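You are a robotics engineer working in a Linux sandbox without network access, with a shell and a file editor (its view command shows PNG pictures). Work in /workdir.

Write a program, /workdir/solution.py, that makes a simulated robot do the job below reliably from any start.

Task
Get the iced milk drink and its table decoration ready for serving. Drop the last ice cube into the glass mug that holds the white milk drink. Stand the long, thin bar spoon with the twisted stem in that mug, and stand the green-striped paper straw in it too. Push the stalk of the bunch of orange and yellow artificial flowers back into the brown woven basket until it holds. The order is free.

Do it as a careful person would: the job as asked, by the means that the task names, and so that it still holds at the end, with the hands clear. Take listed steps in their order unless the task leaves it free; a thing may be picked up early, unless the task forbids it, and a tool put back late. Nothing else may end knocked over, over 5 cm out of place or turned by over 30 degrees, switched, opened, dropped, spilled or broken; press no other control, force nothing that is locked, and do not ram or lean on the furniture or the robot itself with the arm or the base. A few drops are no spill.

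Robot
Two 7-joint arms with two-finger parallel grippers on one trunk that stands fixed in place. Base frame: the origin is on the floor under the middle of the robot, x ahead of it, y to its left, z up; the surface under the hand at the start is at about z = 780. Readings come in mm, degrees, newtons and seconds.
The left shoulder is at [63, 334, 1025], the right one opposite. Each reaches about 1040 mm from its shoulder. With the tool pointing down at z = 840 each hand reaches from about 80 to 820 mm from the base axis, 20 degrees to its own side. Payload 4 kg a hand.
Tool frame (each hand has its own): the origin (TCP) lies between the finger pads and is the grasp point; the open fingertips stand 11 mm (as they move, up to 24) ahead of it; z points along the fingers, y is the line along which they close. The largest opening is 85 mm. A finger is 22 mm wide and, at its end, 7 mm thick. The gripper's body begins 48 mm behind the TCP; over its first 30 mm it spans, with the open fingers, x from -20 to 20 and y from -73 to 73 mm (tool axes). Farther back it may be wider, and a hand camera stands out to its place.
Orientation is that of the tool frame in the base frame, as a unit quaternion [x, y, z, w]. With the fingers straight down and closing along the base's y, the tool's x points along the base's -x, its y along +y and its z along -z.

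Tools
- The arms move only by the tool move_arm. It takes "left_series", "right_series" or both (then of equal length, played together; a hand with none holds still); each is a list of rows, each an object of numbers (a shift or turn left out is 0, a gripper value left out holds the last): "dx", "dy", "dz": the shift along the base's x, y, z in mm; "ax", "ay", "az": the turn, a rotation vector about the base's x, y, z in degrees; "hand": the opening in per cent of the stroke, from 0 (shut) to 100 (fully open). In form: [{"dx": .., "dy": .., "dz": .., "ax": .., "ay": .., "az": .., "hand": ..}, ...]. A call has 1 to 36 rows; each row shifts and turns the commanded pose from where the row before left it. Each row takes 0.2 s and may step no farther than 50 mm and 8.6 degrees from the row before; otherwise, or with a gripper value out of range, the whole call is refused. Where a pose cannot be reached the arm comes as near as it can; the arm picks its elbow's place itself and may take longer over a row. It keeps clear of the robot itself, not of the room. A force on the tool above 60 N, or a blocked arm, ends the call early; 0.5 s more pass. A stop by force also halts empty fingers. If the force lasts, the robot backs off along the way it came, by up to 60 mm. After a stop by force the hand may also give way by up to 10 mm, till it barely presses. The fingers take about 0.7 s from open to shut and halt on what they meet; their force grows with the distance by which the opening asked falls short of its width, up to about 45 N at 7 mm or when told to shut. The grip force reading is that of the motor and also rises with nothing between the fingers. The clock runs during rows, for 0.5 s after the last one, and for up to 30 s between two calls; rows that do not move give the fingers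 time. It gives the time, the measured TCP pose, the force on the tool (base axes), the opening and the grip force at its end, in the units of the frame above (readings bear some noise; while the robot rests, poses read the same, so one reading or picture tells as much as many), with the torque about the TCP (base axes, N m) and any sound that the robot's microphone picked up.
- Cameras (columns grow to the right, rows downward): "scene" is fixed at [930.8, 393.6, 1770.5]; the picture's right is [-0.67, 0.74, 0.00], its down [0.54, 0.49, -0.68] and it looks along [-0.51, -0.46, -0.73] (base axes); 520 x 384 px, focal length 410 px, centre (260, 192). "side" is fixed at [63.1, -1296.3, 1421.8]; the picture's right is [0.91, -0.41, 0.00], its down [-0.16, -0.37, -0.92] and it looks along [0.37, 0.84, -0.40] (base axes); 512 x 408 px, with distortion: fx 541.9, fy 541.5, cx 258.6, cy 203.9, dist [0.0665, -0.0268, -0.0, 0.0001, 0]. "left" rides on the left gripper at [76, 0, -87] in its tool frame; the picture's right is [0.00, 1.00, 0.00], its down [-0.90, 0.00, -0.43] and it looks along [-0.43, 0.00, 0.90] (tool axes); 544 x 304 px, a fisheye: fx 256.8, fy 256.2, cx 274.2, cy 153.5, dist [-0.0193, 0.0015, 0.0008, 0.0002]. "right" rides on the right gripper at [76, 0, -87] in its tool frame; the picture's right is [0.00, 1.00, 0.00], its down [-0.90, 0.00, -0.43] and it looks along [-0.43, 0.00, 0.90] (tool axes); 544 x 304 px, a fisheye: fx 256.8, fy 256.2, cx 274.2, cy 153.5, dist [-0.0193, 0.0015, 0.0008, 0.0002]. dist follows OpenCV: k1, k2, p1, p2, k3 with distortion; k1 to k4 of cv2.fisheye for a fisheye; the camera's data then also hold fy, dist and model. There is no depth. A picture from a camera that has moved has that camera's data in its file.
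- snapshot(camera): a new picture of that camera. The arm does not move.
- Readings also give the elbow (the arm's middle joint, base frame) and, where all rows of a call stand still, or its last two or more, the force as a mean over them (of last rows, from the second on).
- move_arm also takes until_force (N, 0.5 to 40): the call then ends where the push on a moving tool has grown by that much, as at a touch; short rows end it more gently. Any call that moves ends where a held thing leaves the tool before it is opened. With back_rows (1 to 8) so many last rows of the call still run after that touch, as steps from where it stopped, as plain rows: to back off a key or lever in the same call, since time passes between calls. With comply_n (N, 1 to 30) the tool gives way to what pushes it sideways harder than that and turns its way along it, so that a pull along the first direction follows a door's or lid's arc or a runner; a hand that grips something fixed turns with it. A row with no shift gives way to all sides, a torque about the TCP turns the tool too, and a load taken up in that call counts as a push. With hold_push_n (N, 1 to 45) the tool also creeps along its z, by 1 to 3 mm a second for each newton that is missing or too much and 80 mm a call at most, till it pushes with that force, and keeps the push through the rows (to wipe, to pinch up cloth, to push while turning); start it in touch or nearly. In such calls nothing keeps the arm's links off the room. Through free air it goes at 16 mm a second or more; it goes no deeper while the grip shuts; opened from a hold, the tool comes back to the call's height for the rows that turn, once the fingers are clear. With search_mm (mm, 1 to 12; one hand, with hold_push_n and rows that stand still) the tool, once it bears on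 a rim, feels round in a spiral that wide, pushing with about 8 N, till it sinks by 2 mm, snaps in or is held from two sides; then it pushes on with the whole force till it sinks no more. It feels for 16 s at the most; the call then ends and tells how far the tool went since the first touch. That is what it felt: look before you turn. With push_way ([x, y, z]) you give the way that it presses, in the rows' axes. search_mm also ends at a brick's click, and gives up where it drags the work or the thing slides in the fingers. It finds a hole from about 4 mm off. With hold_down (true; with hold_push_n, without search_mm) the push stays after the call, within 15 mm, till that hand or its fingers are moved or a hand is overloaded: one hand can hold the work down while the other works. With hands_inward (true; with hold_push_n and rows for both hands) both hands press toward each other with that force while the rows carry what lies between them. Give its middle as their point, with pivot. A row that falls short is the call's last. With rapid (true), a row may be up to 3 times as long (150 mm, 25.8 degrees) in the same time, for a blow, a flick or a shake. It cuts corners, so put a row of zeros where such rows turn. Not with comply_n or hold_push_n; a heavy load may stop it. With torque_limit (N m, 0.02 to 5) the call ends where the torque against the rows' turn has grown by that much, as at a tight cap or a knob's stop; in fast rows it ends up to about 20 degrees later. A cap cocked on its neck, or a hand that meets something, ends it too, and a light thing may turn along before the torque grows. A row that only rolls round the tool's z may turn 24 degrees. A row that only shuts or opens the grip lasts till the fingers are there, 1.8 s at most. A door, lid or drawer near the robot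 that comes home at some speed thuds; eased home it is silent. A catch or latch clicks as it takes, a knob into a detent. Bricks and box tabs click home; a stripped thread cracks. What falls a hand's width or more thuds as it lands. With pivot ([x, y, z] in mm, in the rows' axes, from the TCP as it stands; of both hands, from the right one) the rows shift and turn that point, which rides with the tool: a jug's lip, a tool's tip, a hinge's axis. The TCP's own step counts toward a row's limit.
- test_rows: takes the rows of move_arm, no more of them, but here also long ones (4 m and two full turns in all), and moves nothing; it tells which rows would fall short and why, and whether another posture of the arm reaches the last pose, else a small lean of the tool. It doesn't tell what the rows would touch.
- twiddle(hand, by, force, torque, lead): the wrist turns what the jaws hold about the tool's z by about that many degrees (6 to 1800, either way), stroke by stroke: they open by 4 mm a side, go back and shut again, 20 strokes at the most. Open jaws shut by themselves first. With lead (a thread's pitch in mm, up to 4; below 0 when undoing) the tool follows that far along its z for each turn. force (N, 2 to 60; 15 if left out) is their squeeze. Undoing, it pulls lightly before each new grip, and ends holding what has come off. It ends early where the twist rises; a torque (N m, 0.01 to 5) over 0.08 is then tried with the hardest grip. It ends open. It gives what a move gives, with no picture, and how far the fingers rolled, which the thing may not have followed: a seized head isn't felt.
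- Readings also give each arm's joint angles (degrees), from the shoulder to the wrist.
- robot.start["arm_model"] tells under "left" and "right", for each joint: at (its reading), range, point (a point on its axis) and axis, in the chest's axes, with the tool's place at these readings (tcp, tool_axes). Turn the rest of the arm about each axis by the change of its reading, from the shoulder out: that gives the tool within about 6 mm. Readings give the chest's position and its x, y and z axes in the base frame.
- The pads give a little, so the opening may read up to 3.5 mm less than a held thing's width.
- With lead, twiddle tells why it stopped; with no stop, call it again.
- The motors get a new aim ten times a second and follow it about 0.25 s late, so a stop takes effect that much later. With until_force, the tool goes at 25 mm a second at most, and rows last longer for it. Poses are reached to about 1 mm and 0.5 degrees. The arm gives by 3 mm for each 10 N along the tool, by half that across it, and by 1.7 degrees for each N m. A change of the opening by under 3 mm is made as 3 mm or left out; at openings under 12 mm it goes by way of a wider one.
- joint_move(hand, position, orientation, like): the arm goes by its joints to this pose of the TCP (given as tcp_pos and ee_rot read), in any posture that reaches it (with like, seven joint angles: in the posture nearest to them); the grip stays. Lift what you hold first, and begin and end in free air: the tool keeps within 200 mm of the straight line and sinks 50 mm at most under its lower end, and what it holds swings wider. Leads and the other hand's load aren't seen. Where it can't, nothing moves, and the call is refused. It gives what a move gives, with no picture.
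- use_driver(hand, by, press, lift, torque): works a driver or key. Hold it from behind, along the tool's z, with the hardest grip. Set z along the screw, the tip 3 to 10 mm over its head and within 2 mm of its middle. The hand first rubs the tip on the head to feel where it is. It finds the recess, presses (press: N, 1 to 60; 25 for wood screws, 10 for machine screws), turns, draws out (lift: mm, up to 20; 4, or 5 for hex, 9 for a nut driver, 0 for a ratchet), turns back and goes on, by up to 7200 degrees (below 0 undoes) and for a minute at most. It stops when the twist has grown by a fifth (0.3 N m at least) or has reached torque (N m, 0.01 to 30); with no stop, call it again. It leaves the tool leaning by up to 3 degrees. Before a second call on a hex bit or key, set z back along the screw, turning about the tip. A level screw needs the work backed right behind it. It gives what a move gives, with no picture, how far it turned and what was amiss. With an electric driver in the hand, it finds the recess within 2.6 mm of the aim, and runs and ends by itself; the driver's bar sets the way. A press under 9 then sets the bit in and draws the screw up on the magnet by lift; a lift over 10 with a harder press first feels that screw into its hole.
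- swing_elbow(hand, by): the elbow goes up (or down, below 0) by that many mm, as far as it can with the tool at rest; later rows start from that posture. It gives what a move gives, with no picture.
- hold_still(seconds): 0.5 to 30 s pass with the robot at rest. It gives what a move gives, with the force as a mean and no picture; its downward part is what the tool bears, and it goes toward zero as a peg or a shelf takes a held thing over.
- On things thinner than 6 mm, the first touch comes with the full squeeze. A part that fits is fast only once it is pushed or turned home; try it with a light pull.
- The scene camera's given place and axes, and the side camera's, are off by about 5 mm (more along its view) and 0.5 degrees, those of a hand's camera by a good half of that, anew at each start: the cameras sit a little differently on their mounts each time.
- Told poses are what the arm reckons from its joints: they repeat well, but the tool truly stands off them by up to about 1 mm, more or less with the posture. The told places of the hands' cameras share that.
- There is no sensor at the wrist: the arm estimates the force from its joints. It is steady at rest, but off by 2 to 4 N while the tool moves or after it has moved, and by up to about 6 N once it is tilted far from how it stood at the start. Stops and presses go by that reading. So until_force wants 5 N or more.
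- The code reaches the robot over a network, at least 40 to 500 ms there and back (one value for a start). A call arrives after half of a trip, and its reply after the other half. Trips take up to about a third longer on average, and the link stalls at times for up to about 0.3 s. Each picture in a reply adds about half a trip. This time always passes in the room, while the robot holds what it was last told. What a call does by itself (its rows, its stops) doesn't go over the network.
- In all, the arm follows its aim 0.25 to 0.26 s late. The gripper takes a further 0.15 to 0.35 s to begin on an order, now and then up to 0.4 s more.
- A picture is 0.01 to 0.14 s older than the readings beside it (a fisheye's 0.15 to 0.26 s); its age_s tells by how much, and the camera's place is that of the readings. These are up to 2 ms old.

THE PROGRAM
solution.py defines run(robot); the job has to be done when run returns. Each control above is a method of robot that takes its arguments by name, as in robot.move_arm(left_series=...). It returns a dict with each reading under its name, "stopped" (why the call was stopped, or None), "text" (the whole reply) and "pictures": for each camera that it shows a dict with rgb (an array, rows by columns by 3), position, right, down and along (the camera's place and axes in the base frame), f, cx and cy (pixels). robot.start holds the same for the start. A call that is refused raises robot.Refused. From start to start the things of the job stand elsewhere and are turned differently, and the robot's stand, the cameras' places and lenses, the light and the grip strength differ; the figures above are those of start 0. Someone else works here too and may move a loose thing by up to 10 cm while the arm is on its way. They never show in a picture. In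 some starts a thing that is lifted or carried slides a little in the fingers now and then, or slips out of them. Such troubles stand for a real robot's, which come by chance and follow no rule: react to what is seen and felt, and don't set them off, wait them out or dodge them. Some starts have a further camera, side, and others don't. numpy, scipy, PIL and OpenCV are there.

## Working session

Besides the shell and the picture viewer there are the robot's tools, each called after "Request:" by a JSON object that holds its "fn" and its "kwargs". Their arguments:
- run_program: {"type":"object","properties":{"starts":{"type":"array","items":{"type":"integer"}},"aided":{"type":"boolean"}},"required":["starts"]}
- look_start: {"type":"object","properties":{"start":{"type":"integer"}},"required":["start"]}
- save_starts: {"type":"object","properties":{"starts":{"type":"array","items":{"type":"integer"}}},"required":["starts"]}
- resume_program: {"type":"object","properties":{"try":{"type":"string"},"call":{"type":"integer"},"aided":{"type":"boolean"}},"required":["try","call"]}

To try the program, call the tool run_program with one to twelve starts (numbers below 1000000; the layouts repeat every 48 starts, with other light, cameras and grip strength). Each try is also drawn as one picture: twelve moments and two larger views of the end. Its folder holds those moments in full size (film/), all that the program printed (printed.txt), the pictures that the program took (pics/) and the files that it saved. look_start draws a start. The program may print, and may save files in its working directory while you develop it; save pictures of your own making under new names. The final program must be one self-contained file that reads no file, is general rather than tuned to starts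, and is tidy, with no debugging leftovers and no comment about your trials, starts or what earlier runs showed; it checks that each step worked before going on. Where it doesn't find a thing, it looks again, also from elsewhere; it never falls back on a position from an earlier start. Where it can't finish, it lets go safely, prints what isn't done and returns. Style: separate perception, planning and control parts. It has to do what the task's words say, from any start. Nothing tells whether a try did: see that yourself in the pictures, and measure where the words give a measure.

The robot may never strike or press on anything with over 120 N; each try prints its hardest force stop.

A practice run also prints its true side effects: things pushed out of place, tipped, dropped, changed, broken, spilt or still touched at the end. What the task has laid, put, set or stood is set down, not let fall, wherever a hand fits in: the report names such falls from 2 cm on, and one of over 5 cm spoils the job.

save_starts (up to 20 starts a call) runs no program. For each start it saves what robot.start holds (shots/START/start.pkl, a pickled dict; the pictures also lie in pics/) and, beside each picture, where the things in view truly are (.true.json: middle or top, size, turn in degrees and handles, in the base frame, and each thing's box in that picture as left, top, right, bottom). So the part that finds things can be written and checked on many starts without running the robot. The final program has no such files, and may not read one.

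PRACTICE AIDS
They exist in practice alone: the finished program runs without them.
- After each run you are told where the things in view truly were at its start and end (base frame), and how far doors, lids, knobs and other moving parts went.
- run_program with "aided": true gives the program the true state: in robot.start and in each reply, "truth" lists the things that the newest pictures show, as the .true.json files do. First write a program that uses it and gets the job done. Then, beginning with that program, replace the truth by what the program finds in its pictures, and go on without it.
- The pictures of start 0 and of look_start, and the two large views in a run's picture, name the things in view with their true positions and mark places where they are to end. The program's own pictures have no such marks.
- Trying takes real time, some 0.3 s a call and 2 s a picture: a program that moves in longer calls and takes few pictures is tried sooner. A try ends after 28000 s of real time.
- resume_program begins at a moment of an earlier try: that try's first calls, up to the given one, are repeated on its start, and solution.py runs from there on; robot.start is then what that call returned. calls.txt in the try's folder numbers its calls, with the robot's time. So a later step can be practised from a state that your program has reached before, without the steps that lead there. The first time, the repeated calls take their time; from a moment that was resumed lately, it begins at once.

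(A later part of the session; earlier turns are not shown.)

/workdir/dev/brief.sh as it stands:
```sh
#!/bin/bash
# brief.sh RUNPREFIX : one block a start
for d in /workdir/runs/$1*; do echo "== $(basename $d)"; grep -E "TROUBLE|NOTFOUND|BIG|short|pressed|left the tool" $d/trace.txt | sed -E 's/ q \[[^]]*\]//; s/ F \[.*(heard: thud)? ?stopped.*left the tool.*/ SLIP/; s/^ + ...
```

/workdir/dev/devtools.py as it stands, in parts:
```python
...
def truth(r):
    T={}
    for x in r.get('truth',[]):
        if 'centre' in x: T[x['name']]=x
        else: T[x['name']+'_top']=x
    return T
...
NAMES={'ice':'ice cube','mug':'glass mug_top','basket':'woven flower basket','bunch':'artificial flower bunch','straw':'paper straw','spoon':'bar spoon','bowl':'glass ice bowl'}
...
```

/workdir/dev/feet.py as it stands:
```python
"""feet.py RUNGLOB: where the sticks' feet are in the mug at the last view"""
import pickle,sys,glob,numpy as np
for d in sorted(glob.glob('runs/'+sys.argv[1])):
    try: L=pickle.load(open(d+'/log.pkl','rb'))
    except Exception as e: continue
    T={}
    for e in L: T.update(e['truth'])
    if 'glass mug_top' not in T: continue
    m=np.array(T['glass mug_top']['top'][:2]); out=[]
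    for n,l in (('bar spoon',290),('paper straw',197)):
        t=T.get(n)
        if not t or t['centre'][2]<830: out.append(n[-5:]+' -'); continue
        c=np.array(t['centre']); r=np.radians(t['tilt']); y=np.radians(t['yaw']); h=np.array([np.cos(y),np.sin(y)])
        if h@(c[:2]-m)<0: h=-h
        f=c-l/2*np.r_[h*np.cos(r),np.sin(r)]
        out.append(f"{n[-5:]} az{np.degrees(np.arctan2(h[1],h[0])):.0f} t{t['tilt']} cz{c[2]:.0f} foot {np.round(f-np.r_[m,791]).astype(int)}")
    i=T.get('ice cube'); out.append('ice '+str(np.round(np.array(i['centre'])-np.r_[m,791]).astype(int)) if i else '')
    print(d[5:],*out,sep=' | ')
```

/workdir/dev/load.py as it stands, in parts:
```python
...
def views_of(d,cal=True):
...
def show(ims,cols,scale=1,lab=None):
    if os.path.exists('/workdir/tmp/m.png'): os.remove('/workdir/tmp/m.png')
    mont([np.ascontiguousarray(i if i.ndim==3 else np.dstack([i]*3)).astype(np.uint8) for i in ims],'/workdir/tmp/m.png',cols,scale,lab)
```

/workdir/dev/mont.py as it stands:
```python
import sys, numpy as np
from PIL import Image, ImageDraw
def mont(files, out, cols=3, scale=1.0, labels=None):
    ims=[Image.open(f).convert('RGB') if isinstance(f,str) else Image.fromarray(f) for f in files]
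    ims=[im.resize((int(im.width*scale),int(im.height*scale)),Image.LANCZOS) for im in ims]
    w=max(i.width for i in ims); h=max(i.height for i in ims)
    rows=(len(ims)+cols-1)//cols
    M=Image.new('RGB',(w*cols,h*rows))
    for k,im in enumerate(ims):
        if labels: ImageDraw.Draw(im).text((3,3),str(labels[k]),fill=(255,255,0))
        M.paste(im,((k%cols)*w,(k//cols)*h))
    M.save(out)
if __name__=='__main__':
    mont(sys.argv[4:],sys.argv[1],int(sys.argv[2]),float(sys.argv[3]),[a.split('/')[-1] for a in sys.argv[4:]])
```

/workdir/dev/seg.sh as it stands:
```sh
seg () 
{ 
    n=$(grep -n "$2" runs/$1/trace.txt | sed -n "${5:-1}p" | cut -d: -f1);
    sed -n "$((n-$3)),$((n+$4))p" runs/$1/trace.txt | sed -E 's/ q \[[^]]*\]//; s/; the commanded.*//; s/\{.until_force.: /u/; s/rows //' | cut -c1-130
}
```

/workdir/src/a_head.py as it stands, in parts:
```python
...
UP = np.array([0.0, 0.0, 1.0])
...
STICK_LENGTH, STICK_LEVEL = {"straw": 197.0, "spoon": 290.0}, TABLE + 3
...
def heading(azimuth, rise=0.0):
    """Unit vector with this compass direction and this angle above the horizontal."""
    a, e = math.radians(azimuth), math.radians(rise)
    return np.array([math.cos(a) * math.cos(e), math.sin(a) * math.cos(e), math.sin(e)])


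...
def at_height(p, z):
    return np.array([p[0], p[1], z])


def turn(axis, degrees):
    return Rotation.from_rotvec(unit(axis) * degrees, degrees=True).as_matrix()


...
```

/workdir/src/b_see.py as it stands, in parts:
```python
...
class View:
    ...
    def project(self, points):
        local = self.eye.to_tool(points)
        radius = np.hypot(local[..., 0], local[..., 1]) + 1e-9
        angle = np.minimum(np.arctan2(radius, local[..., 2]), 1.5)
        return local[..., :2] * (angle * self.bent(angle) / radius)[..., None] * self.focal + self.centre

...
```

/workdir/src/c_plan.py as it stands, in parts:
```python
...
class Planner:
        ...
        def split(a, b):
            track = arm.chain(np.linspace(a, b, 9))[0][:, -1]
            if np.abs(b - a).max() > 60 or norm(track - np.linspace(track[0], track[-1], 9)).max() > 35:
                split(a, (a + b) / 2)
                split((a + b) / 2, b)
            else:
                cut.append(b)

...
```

```bash
cd /workdir; dev/brief.sh 055 900; for d in runs/055*; do echo "$(basename $d): $(grep -E 'slid to|pressed to' $d/trace.txt | awk '{printf "%s %s %s; ", $1,$3,$4}') $(grep -B1 "shut crown" $d/trace.txt | grep -o " w [0-9.]*" | tr '\n' ' ')"; done; python3 dev/feet.py '055*'
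```

```text
== 055_start124
sh0.0;pr1.3True;[348.9] rows right 17 p [373.4, -439.4, 865.5] SLIP;TROUBLE the spoon has slipped out of the right hand;

== 055_start125
sh0.2;pr2.1True;FOUND straw [357.  61. 880.] err [  2.4 -11.2 -22.4] BIG 0.45;

== 055_start126
[165.1] rows right 4 p [813.2, -367.6, 860.3] SLIP;TROUBLE the ice has slipped out of the right hand;[233.3] hop right p [710.9, -122.3, 1003.1] SLIP;TROUBLE the right hand was stopped (right hand): the held thing left the tool; the commanded pose is;[290.1] rows right 1 p [660.3, -136.1, 815.6] F [-0.7, -1.5, -1.2] w 38.1 0.1 right hand out of reac;TROUBLE the fingers stand at 10 mm and do not hold the ice;sh-0.5;pr1.0True;FOUND straw [526.  99. 883.] err [-0.6  9.6  1.9] BIG 0.30;

== 055_start127
NOTFOUND spoon None true [ 407. -123.  782.] 0.30;sh0.0;pr-1.2True;NOTFOUND spoon None true [ 407. -123.  782.] 0.19;NOTFOUND spoon None true [ 407. -123.  782.] 0.24;NOTFOUND spoon None true [ 407. -123.  782.] 0.22;TROUBLE the spoon is not seen where it was;NOTFOUND spoon None true [ 407. -123.  782.] -0.05;NOTFOUND spoon None true [ 407. -123.  782.] -0.08;FOUND straw [503.  78. 880.] err [-3.1  7.5 -0.7] BIG 0.21;

== 055_start128
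sh-0.1;pr-0.5True;FOUND straw [359. 156. 882.] err [2.1 7.1 2.2] BIG 0.46;

== 055_start129
sh-0.3;pr-0.5True;TROUBLE the straw has slipped out of the right hand;

== 055_start130
[146.3] rows right 13 p [810.9, -315.5, 901.6] SLIP;TROUBLE the ice has slipped out of the right hand;sh0.2;pr-1.1True;FOUND spoon [ 354. -229.  783.] err [ 1.1 -8.5 -1. ] BIG 0.38;[383.0] rows right 17 p [350.9, -153.5, 860.2] SLIP;TROUBLE the spoon has slipped out of the right hand;TROUBLE the fingers stand at 14 mm and do not hold the straw;

== 055_start132
sh-0.1;pr1.6True;NOTFOUND spoon None true [ 395. -428.  784.] 0.17;TROUBLE the spoon is not seen where it was;FOUND straw [ 387. -142.  783.] err [5.5 4.8 0. ] BIG 0.51;

== 055_start133
sh-0.2;pr1.5True;

== 055_start134
sh0.1;pr3.4True;

== 055_start135
sh-0.4;pr-0.6True;FOUND spoon [ 414. -343.  783.] err [ 5.7 10.6 -1. ] BIG 0.34;FOUND spoon [ 414. -342.  783.] err [ 6.  12.4 -1. ] BIG 0.42;TROUBLE the right hand was stopped in row 22 (right hand): the force on the tool changed by as much ;

== 055_start136
NOTFOUND spoon None true [ 308. -250.  784.] 0.27;sh-0.6;pr-0.3True;NOTFOUND spoon None true [ 308. -250.  784.] 0.29;

055_start124: slid 5.1 ; pressed 1.3 True;   w 37.1 
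055_start125: slid 5.9 ; pressed 2.1 True;   w 20.1 
055_start126: slid 4.3 ; pressed 1.0 True;   w 19.6 
055_start127: slid 3.4 ; pressed -1.2 True;   w 38.1 
055_start128: slid 3.7 ; pressed -0.5 True;   w 19.8 
055_start129: slid 2.5 ; pressed -0.5 True;   w 19.5 
055_start130: slid 3.0 ; pressed -1.1 True;   w 19.5 
055_start132: slid 5.4 ; pressed 1.6 True;   w 19.5 
055_start133: slid 4.6 ; pressed 1.5 True;   w 19.5 
055_start134: slid 7.7 ; pressed 3.4 True;   w 19.6 
055_start135: slid 2.6 ; pressed -0.6 True;   w 19.6 
055_start136: slid 3.7 ; pressed -0.3 True;   w 19.6 
055_start124 | spoon az94 t60 cz916 foot [  3 -31  -1] | straw az103 t62 cz880 foot [ 19 -25   2] | ice [-6 18 44]
055_start125 | spoon az98 t61 cz916 foot [  5 -30  -2] | straw az99 t55 cz902 foot [  1 -28  30] | ice [-8 23 42]
055_start126 | spoon az84 t60 cz916 foot [ -3 -32  -1] | straw az110 t65 cz881 foot [ 21 -22   1] | ice [-10  12  44]
055_start127 | spoon az87 t61 cz916 foot [ -2 -29  -2] | straw az105 t74 cz881 foot [18 -6 -5] | ice [-14  13  44]
055_start128 | spoon az99 t61 cz916 foot [  6 -29  -2] | straw az100 t68 cz880 foot [ 18 -16  -2] | ice [-9 17 44]
055_start129 | spoon az93 t61 cz916 foot [  2 -30  -2] | straw az76 t71 cz881 foot [-22 -10  -3] | ice [-6 16 44]
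055_start130 | spoon az87 t61 cz916 foot [ -2 -29  -2] | straw az88 t65 cz880 foot [-17 -23   0] | ice [-10  16  44]
055_start132 | spoon az92 t61 cz917 foot [ -1 -30  -1] | straw az101 t64 cz880 foot [ 21 -21   0] | ice [ 8 18 44]
055_start133 | spoon az85 t61 cz917 foot [ -1 -30  -1] | straw az100 t64 cz881 foot [ 21 -23   1] | ice [ 0 19 44]
055_start134 | spoon az94 t61 cz916 foot [  0 -29  -2] | straw az110 t63 cz880 foot [ 23 -20   1] | ice [-17   8  44]
055_start135 | spoon az89 t62 cz917 foot [  2 -28  -2] | straw az79 t64 cz899 foot [-18 -14  19] | ice [ -4 -24  47]
055_start136 | spoon az100 t61 cz916 foot [  4 -29  -2] | straw az85 t68 cz881 foot [-18 -18  -1] | ice [-9 16 44]
```

```bash
cd /workdir; cat > dev/strawseq.py <<'E'
"""strawseq.py RUN..: the straw on its way into the mug"""
exec(open('/workdir/dev/load.py').read())
ims=[]
for r in sys.argv[1:]:
    V=views_of('/workdir/runs/'+r); M=None; print(r)
    k0=next(v.k for v in V if v.tag=='watch straw')
    for v in V:
        M=v.truth.get(NAMES['mug'],M)
        if v.k<k0: continue
        m=at_height(M['top'],791); s=''
        for n in('straw','spoon'):
            t=v.truth.get(NAMES[n])
            if t:
                c=np.array(t['centre'])-m; az=t['yaw'] if abs(t['yaw']-90)<90 else t['yaw']+180
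                s+=f" {n} c{c} t{t['tilt']} az{az:.0f} foot{np.round(c-heading(az,t['tilt'])*STICK_LENGTH[n]/2)}"
        t=v.truth.get(NAMES['ice']); print(' ',v.k,v.tag[:8],s,'ice',t and np.array(t['centre'])-m)
        if v.tag.split()[0] in('mouth','bottom','released','inspect'):
            c=v.project(m+UP*95).astype(int); x=np.clip(c[0]-80,0,544-160); y=np.clip(c[1]-80,0,304-160)
            ims.append(v.rgb[y:y+160,x:x+160])
show(ims,6,1.6)
E
python3 dev/strawseq.py 055_start125 055_start135; source dev/seg.sh; seg 055_start135 TROUBLE 8 22
```

```text
055_start125
  51 watch st  straw c[-20.  19. 264.] t74 az100 foot[-15.  -8. 169.] spoon c[ -5.  40. 125.] t61 az98 foot[  5. -30.  -2.] ice [-6. 23. 42.]
  52 mouth st  straw c[-21.  13. 158.] t76 az99 foot[-17. -11.  62.] spoon c[ -5.  40. 125.] t61 az98 foot[  5. -30.  -2.] ice [-3. 24. 43.]
  53 bottom s  straw c[-22.  11.  99.] t76 az99 foot[-18. -13.   3.] spoon c[ -5.  40. 125.] t61 az98 foot[  5. -30.  -2.] ice [-4. 24. 43.]
  54 released  straw c[ -8.  28. 111.] t55 az99 foot[  1. -28.  30.] spoon c[ -5.  40. 125.] t61 az98 foot[  5. -30.  -2.] ice [-3. 24. 42.]
  55 left str  straw c[ -8.  28. 111.] t55 az99 foot[  1. -28.  30.] spoon c[ -5.  40. 125.] t61 az98 foot[  5. -30.  -2.] ice [-4. 24. 43.]
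  56 inspect  straw c[ -8.  28. 111.] t55 az99 foot[  1. -28.  30.] spoon c[ -5.  40. 125.] t61 az98 foot[  5. -30.  -2.] ice [-12.  20.  43.]
  57 inspect  straw c[ -8.  28. 111.] t55 az99 foot[  1. -28.  30.] spoon c[ -5.  40. 125.] t61 az98 foot[  5. -30.  -2.] ice [-8. 23. 42.]
055_start135
  51 watch st  straw c[-18.  26. 265.] t74 az90 foot[-18.  -1. 170.] spoon c[  3.  40. 126.] t62 az89 foot[  2. -28.  -2.] ice [ -4. -24.  47.]
  52 watch st  straw c[-18.  23. 265.] t76 az91 foot[-18.  -1. 169.] spoon c[  3.  40. 126.] t62 az89 foot[  2. -28.  -2.] ice [ -4. -24.  47.]
  53 mouth st  straw c[-22.  18. 159.] t74 az90 foot[-22.  -9.  64.] spoon c[  3.  40. 126.] t62 az89 foot[  2. -28.  -2.] ice [ -4. -24.  47.]
  54 bottom s  straw c[-22.  15. 100.] t74 az90 foot[-22. -12.   5.] spoon c[  3.  40. 126.] t62 az89 foot[  2. -28.  -2.] ice [ -4. -24.  47.]
  55 released  straw c[-10.  28. 108.] t64 az78 foot[-19. -14.  19.] spoon c[  3.  40. 126.] t62 az89 foot[  2. -28.  -2.] ice [ -4. -24.  47.]
  56 left str  straw c[-10.  28. 108.] t64 az79 foot[-18. -14.  19.] spoon c[  3.  40. 126.] t62 az89 foot[  2. -28.  -2.] ice [ -4. -24.  47.]
  57 inspect  straw c[-10.  28. 108.] t64 az79 foot[-18. -14.  19.] spoon c[  3.  40. 126.] t62 az89 foot[  2. -28.  -2.] ice [ -4. -24.  47.]
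  58 inspect  straw c[-10.  28. 108.] t64 az79 foot[-18. -14.  19.] spoon c[  3.  40. 126.] t62 az89 foot[  2. -28.  -2.] ice [ -4. -24.  47.]
[486.8] hop left p [427.5, 184.3, 1137.3] F [-1.7, 2.2, 1.0] w 85.2 0.2
[489.5] hop left p [288.3, -49.7, 1109.6] F [-2.1, 2.3, -0.2] w 85.2 0.1
    view 51 left watch straw
    FOUND mug [ 423. -117.  912.] err [-1.7  0.3] scores 0.56 0.54 0.26 0.24 0.23 0.22
    FOUND straw [ 407.  -91. 1051.] err [-0.   0.  -5.1] scores 0.35 0.34
[492.6] right 1 p [407.4, -97.0, 1124.2] F [1.5, -0.1, -0.5] w 5.2 3.8
[497.7] right 22 u6} p [403.0, -102.9, 1026.4] F [1.1, -0.3, 3.6] w 5.2 3.8 stopped in row 22 (right hand): the force on the tool 
[500.0] right 7 p [407.4, -97.6, 1124.3] F [-0.3, -0.4, 2.6] w 5.2 4.2
    TROUBLE the right hand was stopped in row 22 (right hand): the force on the tool changed by as much as was asked
    ranked left 4 [(3, 19), (3, 19), (3, 19), (3, 19)]
[504.1] hop left p [430.5, 190.5, 1135.4] F [-2.8, 1.3, 0.0] w 85.2 0.0
[505.9] hop left p [415.9, 357.1, 1138.3] F [-1.4, 0.5, 0.3] w 85.2 0.0
[507.8] hop left p [329.8, 500.9, 1149.8] F [-1.5, 1.5, 1.3] w 85.2 0.0
    ranked right 34 [(16, 60), (16, 61), (16, 61), (16, 61)]
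[509.3] hop right p [407.4, -97.3, 1124.2] F [1.6, -1.0, 1.9] w 5.2 4.3
[510.2] left 1 p [329.8, 499.9, 1150.1] F [-1.2, 1.7, 1.3] w 85.2 0.0
    ranked left 54 [(18, 42), (11, 48), (11, 48), (11, 51)]
[514.2] hop left p [310.0, 383.9, 1317.8] F [-1.3, 2.1, 0.8] w 85.2 0.1
[518.1] hop left p [175.3, 243.8, 1433.5] F [-2.6, 2.5, -0.1] w 85.2 0.0
    ranked left 54 [(18, 29), (18, 33), (18, 42), (11, 46)]
    refused
[521.8] left 11 p [-90.4, 78.8, 1463.0] F [-3.7, 1.6, 1.6] w 85.2 0.0
[524.3] hop left p [-134.2, -78.2, 1282.2] F [-3.4, 1.5, -1.1] w 85.2 0.1
[526.2] hop left p [-103.2, -170.5, 1046.1] F [-1.6, 1.3, 0.7] w 85.2 0.1
[528.3] hop left p [-38.7, -244.0, 1211.2] F [-0.8, 2.3, 0.1] w 85.2 0.1
[530.4] hop left p [260.5, -162.4, 1087.2] F [-3.0, 1.5, 0.1] w 85.2 0.1
    view 52 left watch straw
    FOUND mug [ 424. -117.  912.] err [-1.5  0.4] scores 0.53 0.51 0.26 0.25 0.20 0.20
    FOUND straw [ 407.  -94. 1051.] err [ 0.3 -0.2 -4.6] scores 0.57 0.57
[533.4] right 1 p [407.4, -94.0, 1123.9] F [0.7, 1.2, 3.7] w 5.2 4.1
[538.5] right 22 u6} p [402.2, -100.7, 1018.4] F [1.6, 0.6, 2.1] w 5.2 3.8
```

View /workdir/tmp/m.png

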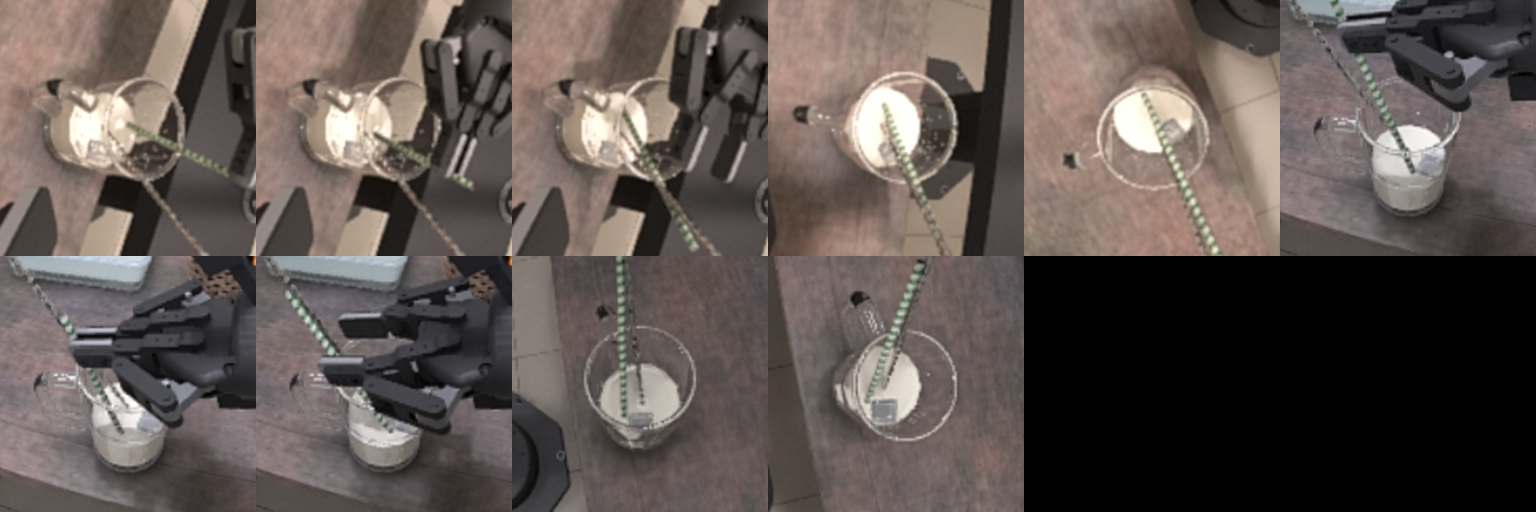

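```bash
cd /workdir; python3 dev/strawseq.py 055_start127 054_start104 055_start134 | cut -c1-150; python3 - <<'E'
import pickle
L=pickle.load(open('/workdir/runs/055_start127/log.pkl','rb'))
for k in(-1,-4,-5): print(L[k]['tag'],L[k]['truth']['paper straw'])
print(L[-1]['truth']['glass mug'],L[-1]['truth']['glass mug_top'])
L=pickle.load(open('/workdir/runs/055_start135/log.pkl','rb'))
for k in(-1,-4,-5): print(L[k]['tag'],L[k]['truth']['paper straw'])
E
```

```text
055_start127
  64 watch st  straw c[ 20.  24. 263.] t74 az88 foot[ 19.  -3. 168.] spoon c[  2.  41. 125.] t61 az87 foot[ -2. -29.  -2.] ice [-14.  13.  44.]
  65 mouth st  straw c[ 26.  16. 158.] t74 az87 foot[ 25. -11.  63.] spoon c[  2.  41. 125.] t61 az87 foot[ -2. -29.  -2.] ice [-14.  13.  44.]
  66 bottom s  straw c[25. 13. 97.] t74 az87 foot[ 24. -14.   2.] spoon c[  2.  41. 125.] t61 az87 foot[ -2. -29.  -2.] ice [-14.  13.  44.]
  67 released  straw c[11. 20. 90.] t74 az105 foot[18. -6. -5.] spoon c[  2.  41. 125.] t61 az87 foot[ -2. -29.  -2.] ice [-14.  13.  44.]
  68 left str  straw c[11. 20. 90.] t74 az105 foot[18. -6. -5.] spoon c[  2.  41. 125.] t61 az87 foot[ -2. -29.  -2.] ice [-14.  13.  44.]
  69 inspect  straw c[11. 20. 90.] t74 az105 foot[18. -6. -5.] spoon c[  2.  41. 125.] t61 az87 foot[ -2. -29.  -2.] ice [-14.  13.  44.]
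  70 inspect  straw c[11. 20. 90.] t74 az105 foot[18. -6. -5.] spoon c[  2.  41. 125.] t61 az87 foot[ -2. -29.  -2.] ice [-14.  13.  44.]
054_start104
  51 watch st  straw c[ 10.  28. 265.] t74 az104 foot[ 17.   2. 170.] spoon c[ -9.  39. 126.] t61 az104 foot[  8. -29.  -1.] ice [-16.  12.  44.]
  52 mouth st  straw c[ 16.  24. 159.] t74 az103 foot[22. -2. 64.] spoon c[ -9.  39. 126.] t61 az104 foot[  8. -29.  -1.] ice [-16.  12.  44.]
  53 bottom s  straw c[ 17.  21. 100.] t74 az103 foot[23. -5.  5.] spoon c[ -9.  39. 126.] t61 az104 foot[  8. -29.  -1.] ice [-16.  12.  44.]
  54 released  straw c[ 6. 22. 89.] t74 az114 foot[17. -3. -6.] spoon c[ -9.  39. 126.] t61 az104 foot[  8. -29.  -1.] ice [-16.  12.  44.]
  55 left str  straw c[ 6. 22. 89.] t74 az114 foot[17. -3. -6.] spoon c[ -9.  39. 126.] t61 az104 foot[  8. -29.  -1.] ice [-16.  12.  44.]
  56 inspect  straw c[ 6. 22. 89.] t74 az114 foot[17. -3. -6.] spoon c[ -9.  39. 126.] t61 az104 foot[  8. -29.  -1.] ice [-16.  12.  44.]
  57 inspect  straw c[ 6. 22. 89.] t74 az114 foot[17. -3. -6.] spoon c[ -9.  39. 126.] t61 az104 foot[  8. -29.  -1.] ice [-16.  12.  44.]
055_start134
  51 watch st  straw c[ 13.  24. 262.] t74 az93 foot[ 14.  -3. 167.] spoon c[ -5.  41. 125.] t61 az94 foot[ -0. -29.  -2.] ice [-17.   8.  44.]
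  52 mouth st  straw c[ 19.  18. 157.] t75 az94 foot[21. -7. 62.] spoon c[ -5.  41. 125.] t61 az94 foot[ -0. -29.  -2.] ice [-17.   8.  44.]
  53 bottom s  straw c[19. 15. 97.] t75 az94 foot[ 21. -10.   2.] spoon c[ -5.  41. 125.] t61 az94 foot[ -0. -29.  -2.] ice [-17.   8.  44.]
  54 released  straw c[ 8. 22. 89.] t63 az110 foot[ 23. -20.   1.] spoon c[ -5.  41. 125.] t61 az94 foot[ -0. -29.  -2.] ice [-17.   8.  44.]
  55 left str  straw c[ 8. 22. 89.] t63 az110 foot[ 23. -20.   1.] spoon c[ -5.  41. 125.] t61 az94 foot[ -0. -29.  -2.] ice [-17.   8.  44.]
  56 inspect  straw c[ 8. 22. 89.] t63 az110 foot[ 23. -20.   1.] spoon c[ -5.  41. 125.] t61 az94 foot[ -0. -29.  -2.] ice [-17.   8.  44.]
  57 inspect  straw c[ 8. 22. 89.] t63 az110 foot[ 23. -20.   1.] spoon c[ -5.  41. 125.] t61 az94 foot[ -0. -29.  -2.] ice [-17.   8.  44.]
inspect {'name': 'paper straw', 'centre': [506.0, 70.0, 881.0], 'size': [197.0, 6.0, 6.0], 'yaw': 105.0, 'tilt': 74, 'foot_top_z': [790.0, 971.0]}
released straw {'name': 'paper straw', 'centre': [506.0, 70.0, 881.0], 'size': [197.0, 6.0, 6.0], 'yaw': 105.0, 'tilt': 74, 'foot_top_z': [790.0, 971.0]}
bottom straw {'name': 'paper straw', 'centre': [520.0, 63.0, 888.0], 'size': [197.0, 6.0, 6.0], 'yaw': 87.0, 'tilt': 74, 'foot_top_z': [793.0, 984.0]}
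{'name': 'glass mug', 'centre': [494.0, 26.0, 846.0], 'size': [137.0, 88.0, 132.0], 'yaw': -92.0, 'tilt': 0, 'foot_top_z': [780.0, 912.0]} {'name': 'glass mug', 'top': [495.0, 50.0, 791.0], 'size': [51.0, 51.0], 'yaw': -92.0}
inspect {'name': 'paper straw', 'centre': [415.0, -89.0, 899.0], 'size': [197.0, 6.0, 6.0], 'yaw': 79.0, 'tilt': 64, 'foot_top_z': [816.0, 982.0]}
released straw {'name': 'paper straw', 'centre': [415.0, -89.0, 899.0], 'size': [197.0, 6.0, 6.0], 'yaw': 78.0, 'tilt': 64, 'foot_top_z': [816.0, 982.0]}
bottom straw {'name': 'paper straw', 'centre': [403.0, -102.0, 891.0], 'size': [197.0, 6.0, 6.0], 'yaw': 90.0, 'tilt': 74, 'foot_top_z': [795.0, 986.0]}
```

View /workdir/tmp/m.png

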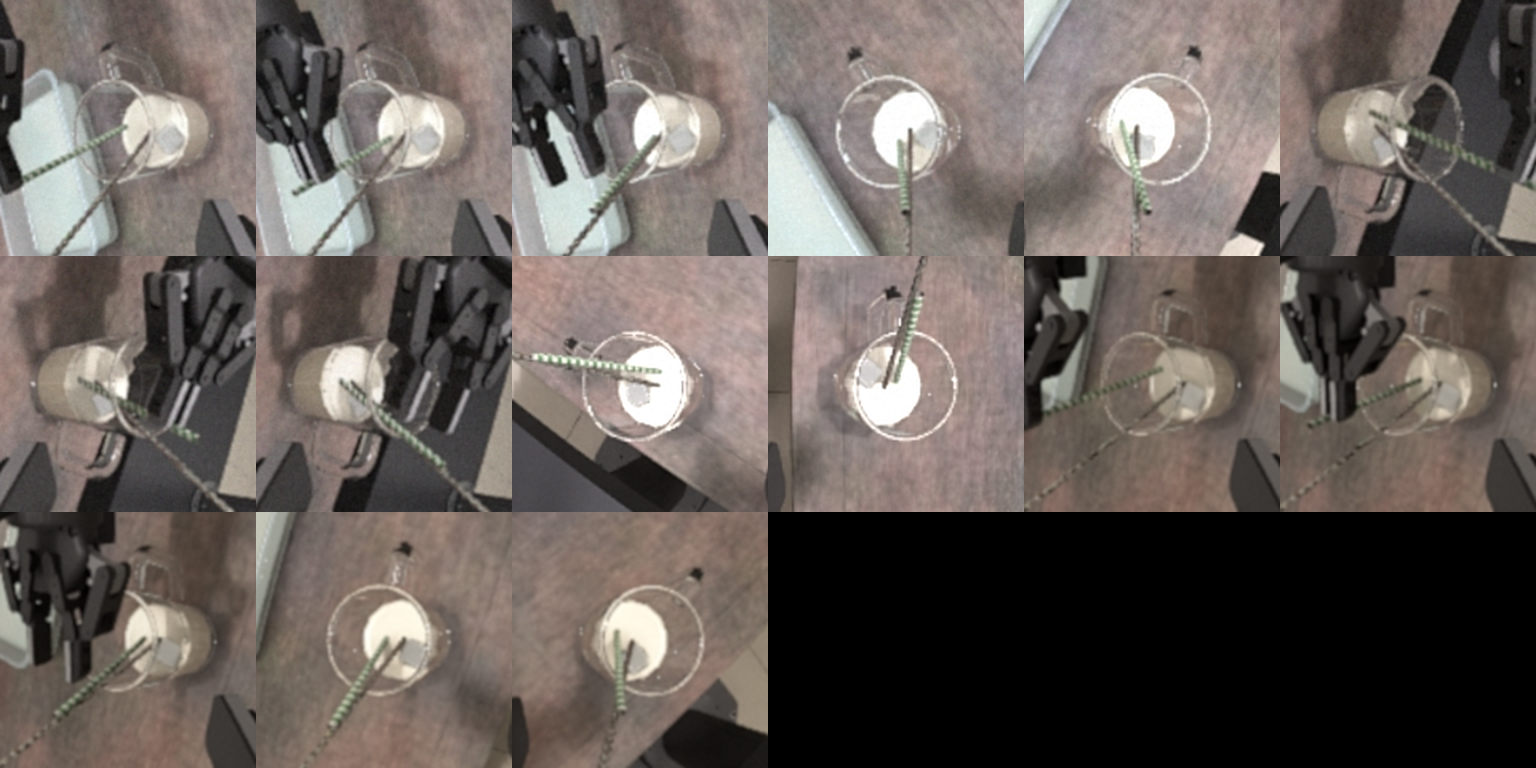

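```bash
cd /workdir; cat > dev/feet.py <<'E'
"""feet.py GLOB: the sticks' feet at release and at the end, in the axes of the spoon's lean"""
exec(open('/workdir/dev/load.py').read())
def line(t,n,m):
    c=np.array(t['centre'])-m; lo,hi=t['foot_top_z']; e=math.degrees(math.asin(min(1,(hi-lo-(2 if n=='straw' else 9))/STICK_LENGTH[n])))
    az=t['yaw'] if abs(t['yaw']-90)<90 else t['yaw']+180
    return c-heading(az,e)*STICK_LENGTH[n]/2,az,e,lo-790
for d in sorted(glob.glob('/workdir/runs/'+sys.argv[1])):
    if not os.path.exists(d+'/log.pkl'): continue
    L=pickle.load(open(d+'/log.pkl','rb')); T={}; S={}
    for e in L:
        T.update(e['truth'])
        if e['tag'] in('bottom straw','bottom spoon'): S[e['tag']]=dict(T)
    if 'bottom straw' not in S or NAMES['spoon'] not in T: continue
    m=at_height(T[NAMES['mug']]['top'],791); _,a0,_,zs=line(T[NAMES['spoon']],'spoon',m); R=turn(UP,-a0); s=d[14:]
    if 'bottom spoon' in S: s+=' spoon z %d>%d'%(line(S['bottom spoon'][NAMES['spoon']],'spoon',m)[3],zs)
    for t in(S['bottom straw'],T):
        f,az,e,z=line(t[NAMES['straw']],'straw',m); s+=' | foot %s z%3d az%4d lean %d'%(np.round((R@f)[:2]).astype(int),z,az-a0,90-e)
    print(s,'| ice',np.round(R@(np.array(T[NAMES['ice']]['centre'])-m)).astype(int))
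E
python3 dev/feet.py '05[1-5]*'
```

```text
051_start100 spoon z 0>-3 | foot [-16  23] z  1 az   1 lean 15 | foot [-19  22] z  0 az  -8 lean 23 | ice [17 11 44]
051_start102 spoon z 4>-2 | foot [-13 -20] z  3 az   1 lean 15 | foot [-22 -17] z  0 az  33 lean 24 | ice [20  5 44]
051_start104 spoon z 1>-2 | foot [-13  20] z  3 az   1 lean 15 | foot [-25  17] z  0 az -10 lean 26 | ice [-11 -59   1]
051_start105 spoon z -1>-2 | foot [-13 -19] z  5 az   3 lean 16 | foot [-16 -20] z  0 az  14 lean 23 | ice [-350 -416    5]
051_start106 spoon z 1>-2 | foot [-11 -21] z  4 az   9 lean 16 | foot [-19 -23] z  1 az  30 lean 24 | ice [12 15 44]
051_start107 spoon z 3>-2 | foot [-14 -22] z  5 az   0 lean 15 | foot [-24 -17] z  0 az  22 lean 24 | ice [23  1 43]
051_start108 spoon z 1>-2 | foot [-14 -19] z  4 az  -1 lean 16 | foot [-25 -16] z  0 az   8 lean 26 | ice [20  2 44]
051_start143 spoon z 3>-2 | foot [-14 -20] z  5 az  -1 lean 16 | foot [-22 -19] z  0 az  10 lean 26 | ice [ 8 17 44]
052_start106 spoon z 3>-2 | foot [-13 -17] z  5 az   0 lean 16 | foot [-25 -18] z  1 az  10 lean 27 | ice [12 15 44]
052_start107 spoon z 4>-3 | foot [-17 -19] z  7 az  -4 lean 17 | foot [-26 -14] z  1 az   8 lean 27 | ice [ 6 18 44]
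053_start104 spoon z 1>-2 | foot [-14 -21] z  5 az   1 lean 16 | foot [-25 -19] z  1 az  10 lean 26 | ice [12 17 44]
053_start105 spoon z -1>-2 | foot [-13 -19] z  5 az   0 lean 16 | foot [-32  -8] z 29 az  -1 lean 36 | ice [14 20 43]
053_start113 spoon z 2>-2 | foot [-15 -23] z  3 az   1 lean 17 | foot [-24 -18] z  1 az  22 lean 25 | ice [19  9 44]
053_start114 spoon z 0>-3 | foot [-13  21] z  4 az  -2 lean 16 | foot [-26  15] z  1 az  -2 lean 26 | ice [16 10 44]
053_start115 spoon z 1>-2 | foot [-14 -20] z  5 az   0 lean 17 | foot [-25 -16] z  1 az   8 lean 27 | ice [14 15 44]
053_start116 spoon z 3>-2 | foot [-13 -21] z  4 az   0 lean 17 | foot [-24 -19] z  1 az  10 lean 26 | ice [10 16 44]
053_start117 spoon z -1>-2 | foot [-14  16] z  5 az   0 lean 17 | foot [-26  16] z  1 az  -4 lean 26 | ice [18  6 44]
053_start118 spoon z 2>-2 | foot [-16 -20] z  3 az   4 lean 17 | foot [-23 -19] z  1 az  12 lean 26 | ice [14 15 44]
053_start120 spoon z 2>-2 | foot [-17 -20] z  5 az   2 lean 17 | foot [-22 -19] z  0 az  11 lean 26 | ice [14 15 44]
053_start131 spoon z -1>-2 | foot [-12 -22] z  4 az   1 lean 16 | foot [-23 -17] z  0 az  10 lean 26 | ice [10 18 44]
054_start104 spoon z -1>-2 | foot [-12 -21] z  5 az  -1 lean 16 | foot [-23 -19] z  0 az  10 lean 26 | ice [16 13 44]
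054_start112 spoon z 1>-2 | foot [-14 -18] z  4 az  -1 lean 16 | foot [-23 -18] z  0 az   9 lean 26 | ice [19  4 44]
054_start115 spoon z 1>-2 | foot [-13 -20] z  4 az   0 lean 16 | foot [-21 -19] z  0 az  12 lean 25 | ice [14 14 44]
054_start116 spoon z 4>-2 | foot [-15 -18] z  6 az  -1 lean 18 | foot [-25 -18] z  1 az   8 lean 27 | ice [19  6 44]
054_start119 spoon z 2>-2 | foot [-15  20] z  4 az   4 lean 17 | foot [-23  19] z  1 az -13 lean 26 | ice [20 -6 44]
054_start121 spoon z -1>-2 | foot [-11 -20] z  3 az  -1 lean 15 | foot [-21 -20] z  0 az  17 lean 24 | ice [13 16 44]
054_start122 spoon z 1>-2 | foot [-14 -21] z  3 az   0 lean 17 | foot [-21 -21] z  1 az  14 lean 26 | ice [14 13 44]
054_start123 spoon z -1>-2 | foot [-14 -21] z  4 az   1 lean 16 | foot [-24 -19] z  1 az  10 lean 26 | ice [18 -5 44]
055_start124 spoon z -1>-2 | foot [-13 -18] z  3 az   0 lean 16 | foot [-25 -17] z  1 az   9 lean 27 | ice [18  5 44]
055_start125 spoon z 1>-2 | foot [-12  20] z  4 az   1 lean 15 | foot [-33   3] z 34 az   1 lean 38 | ice [24  5 42]
055_start126 spoon z 1>-2 | foot [-13 -24] z  3 az  -1 lean 16 | foot [-19 -23] z  1 az  26 lean 24 | ice [11 11 44]
055_start127 spoon z -1>-3 | foot [-13 -24] z  3 az   0 lean 16 | foot [-19 -23] z  0 az  18 lean 24 | ice [12 15 44]
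055_start128 spoon z 0>-2 | foot [-18 -18] z  2 az  -1 lean 18 | foot [-24 -16] z  0 az   1 lean 25 | ice [18  6 44]
055_start129 spoon z -1>-2 | foot [-16  25] z  3 az  -1 lean 17 | foot [-17  25] z  0 az -17 lean 23 | ice [16  5 44]
055_start130 spoon z -1>-3 | foot [-16  17] z  1 az   2 lean 16 | foot [-25  16] z  1 az   1 lean 26 | ice [15 11 44]
055_start132 spoon z 0>-2 | foot [ -9 -19] z 13 az   2 lean 14 | foot [-22 -20] z  1 az   9 lean 26 | ice [18 -9 44]
055_start133 spoon z 1>-2 | foot [-12 -22] z  5 az  -1 lean 16 | foot [-20 -23] z  1 az  15 lean 25 | ice [19  2 44]
055_start134 spoon z 1>-2 | foot [-14 -20] z  2 az   0 lean 16 | foot [-21 -22] z  1 az  16 lean 26 | ice [ 9 16 44]
055_start135 spoon z 8>-3 | foot [-13  22] z  5 az   1 lean 16 | foot [-26  20] z 26 az -10 lean 33 | ice [-24   4  47]
055_start136 spoon z 0>-2 | foot [-13  23] z  5 az  -1 lean 16 | foot [-18  22] z  0 az -15 lean 24 | ice [17  6 44]
```

```bash
cd /workdir; source dev/seg.sh; seg 055_start126 "fingers stand at 10" 26 22 | grep -v "hop\|ranked"; echo; seg 055_start130 "stand at 14" 58 0 | awk '{print $(NF-1),$NF}' | tr '\n' ';'; echo;  seg 055_start129 "TROUBLE" 30 14 | grep -v "hop\|ranked"
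```

```text
    view 21 right inspect
    FOUND ice [ 658. -139.  791.] err [-0.7 -1.7  0. ] scores 0.56 0.21 0.21 0.20 0.17 0.16
[251.7] right 1 p [644.5, -147.1, 1047.6] F [2.3, 1.8, -1.1] w 38.1 0.0
    view 22 right hover ice
    FOUND ice [ 659. -138.  791.] err [ 0.3 -1.5  0. ] scores 0.48 0.48 0.29 0.27 0.26 0.24
[263.5] right 1 p [658.3, -138.9, 1003.4] F [0.6, -1.2, -1.1] w 38.1 0.0
    view 23 right hover ice
    FOUND ice [ 660. -137.  791.] err [0.9 0.2 0. ] scores 0.46 0.46 0.31 0.28 0.27 0.19
[270.2] right 2 p [659.7, -136.8, 1002.3] F [-0.7, -0.6, -1.6] w 38.1 0.1
[276.5] right 14 u12} p [659.2, -136.7, 868.9] F [0.6, 0.1, -0.3] w 38.1 0.0
    view 24 right near ice
    FOUND ice [ 659. -137.  791.] err [-0.2 -0.2  0. ] scores 0.45 0.45 0.38 0.35 0.26 0.18
[280.1] right 1 p [658.6, -137.2, 868.6] F [2.2, 0.1, -1.2] w 38.1 0.0
[283.4] right 12 u12} p [659.4, -136.7, 812.6] F [-1.4, -1.1, 6.1] w 38.1 0.9
    view 25 right at ice
[287.4] right 1 p [660.2, -136.0, 814.0] F [2.8, 0.4, 7.1] w 9.6 34.6 heard: rip
[290.1] right 1 p [660.3, -136.1, 815.6] F [-0.7, -1.5, -1.2] w 38.1 0.1 right hand out of reach, approached as far as the arm can
[291.9] right 4 p [659.2, -137.3, 869.0] F [-0.1, -1.2, -3.1] w 38.1 0.1
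[294.8] right 10 p [659.5, -137.6, 1003.4] F [-0.1, -1.0, -2.1] w 38.1 0.1
    TROUBLE the fingers stand at 10 mm and do not hold the ice
[297.3] right 1 p [659.5, -137.4, 1003.2] F [0.5, -1.0, -1.8] w 38.1 0.1
    view 26 right hover ice
    FOUND ice [ 590. -189.  796.] err [-0.1  0.1  5. ] scores 0.60 0.30 0.29 0.24 0.22 0.22
[320.4] right 1 p [659.0, -137.0, 1002.6] F [0.4, -0.6, -1.0] w 38.1 0.1
    view 27 right hover ice
    FOUND ice [ 591. -188.  796.] err [1.  1.1 5. ] scores 0.60 0.60 0.26 -0.28 -0.28 -0.30
[330.4] right 1 p [596.1, -158.4, 1003.5] F [-0.7, -2.2, -1.3] w 38.1 0.0
[336.7] right 14 u12} p [596.0, -158.5, 869.0] F [-0.7, -0.7, 1.7] w 38.1 0.0
    view 28 right near ice
    FOUND ice [ 591. -188.  796.] err [0.6 1.1 5. ] scores 0.62 0.62 0.40 0.12 0.11 -0.17

27.9 0.0;27.9 0.0;near straw;0.17 0.12;27.9 0.0;27.9 0.1;at straw;6.0 0.0;13.5 0.1;5.7 1.0;14.1 0.0;6.0 0.1;13.5 0.0;5.7 0.6;14.1 0.1;6.0 0.1;13.5 0.0;5.7 0.8;14.1 0.0;6.0 0.9;13.5 0.0;5.7 1.5;14.1 0.0;5.7 0.3;14.1 0.1;5.7 0.8;14.1 0.0;5.7 0.2;13.5 0.1;5.7 0.5;14.1 0.1;6.0 0.5;13.5 0.1;5.7 1.1;14.1 0.1;6.0 0.2;13.5 0.1;5.7 0.9;14.1 0.0;6.0 1.0;13.5 0.1;5.7 1.1;14.1 0.0;6.0 0.2;13.5 0.1;5.7 1.3;14.1 0.0;5.7 0.0;13.5 0.0;5.7 0.8;14.1 0.1;6.0 0.1;13.5 0.0;5.7 0.8;14.1 0.1;27.9 0.1;27.9 0.0;27.9 0.1;the straw;
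[404.9] right 1 p [330.5, -500.0, 1150.4] F [1.8, 0.3, -1.4] w 27.9 0.1
    view 46 right hover straw
    FOUND straw [ 585. -205.  783.] err [ 1.4 -1.   0. ] scores 0.50 0.50 0.10 0.08 0.07 0.07
[424.4] right 1 p [566.9, -137.6, 1004.6] F [1.6, -2.1, -0.1] w 27.9 0.1
[430.8] right 15 u12} p [566.9, -137.8, 858.5] F [1.2, 1.0, -1.4] w 27.9 0.0
    view 47 right near straw
    FOUND straw [ 586. -208.  783.] err [ 2.4 -4.   0. ] scores 0.53 0.53 0.15 0.14 0.07 0.07
[433.5] right 1 p [567.7, -140.9, 858.9] F [0.7, 0.8, -2.0] w 27.9 0.1
[436.3] right 11 u12} p [567.7, -141.5, 804.4] F [0.4, -1.0, 1.3] w 27.9 0.1
    view 48 right at straw
[438.7] right 1 p [568.0, -141.1, 804.9] F [1.2, 0.0, 3.3] w 6.1 0.0
[439.7] right 1 p [568.6, -140.8, 804.8] F [2.0, 0.7, 2.7] w 13.7 0.0
[440.9] right 1 p [568.0, -140.9, 805.0] F [1.7, -0.5, 2.9] w 5.7 0.3
[442.1] right 1 p [567.3, -140.9, 804.8] F [0.8, -0.2, 3.9] w 13.7 0.0
[443.1] right 1 p [567.6, -140.9, 804.8] F [2.9, -0.8, 3.4] w 5.2 7.9
    view 49 right shut straw
[448.3] right 17 p [567.4, -141.2, 1004.5] F [2.9, -0.3, -0.1] w 5.7 0.5
    view 50 right up straw
    TROUBLE the straw has slipped out of the right hand
[451.8] right 1 p [567.4, -141.3, 1004.5] F [2.9, -0.4, -0.5] w 27.9 0.0 heard: thud
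[453.5] right 1 p [567.4, -141.3, 1004.5] F [2.9, -0.3, -0.2] w 84.8 0.1
    view 51 right inspect
    view 52 right inspect
    FOUND straw [ 585. -204.  783.] err [1.4 0.1 0. ] scores 0.49 0.49 0.07 0.07 0.05
[465.6] right 1 p [567.7, -277.3, 1047.0] F [1.8, -0.3, 0.5] w 28.3 0.0
    view 53 right hover straw
```

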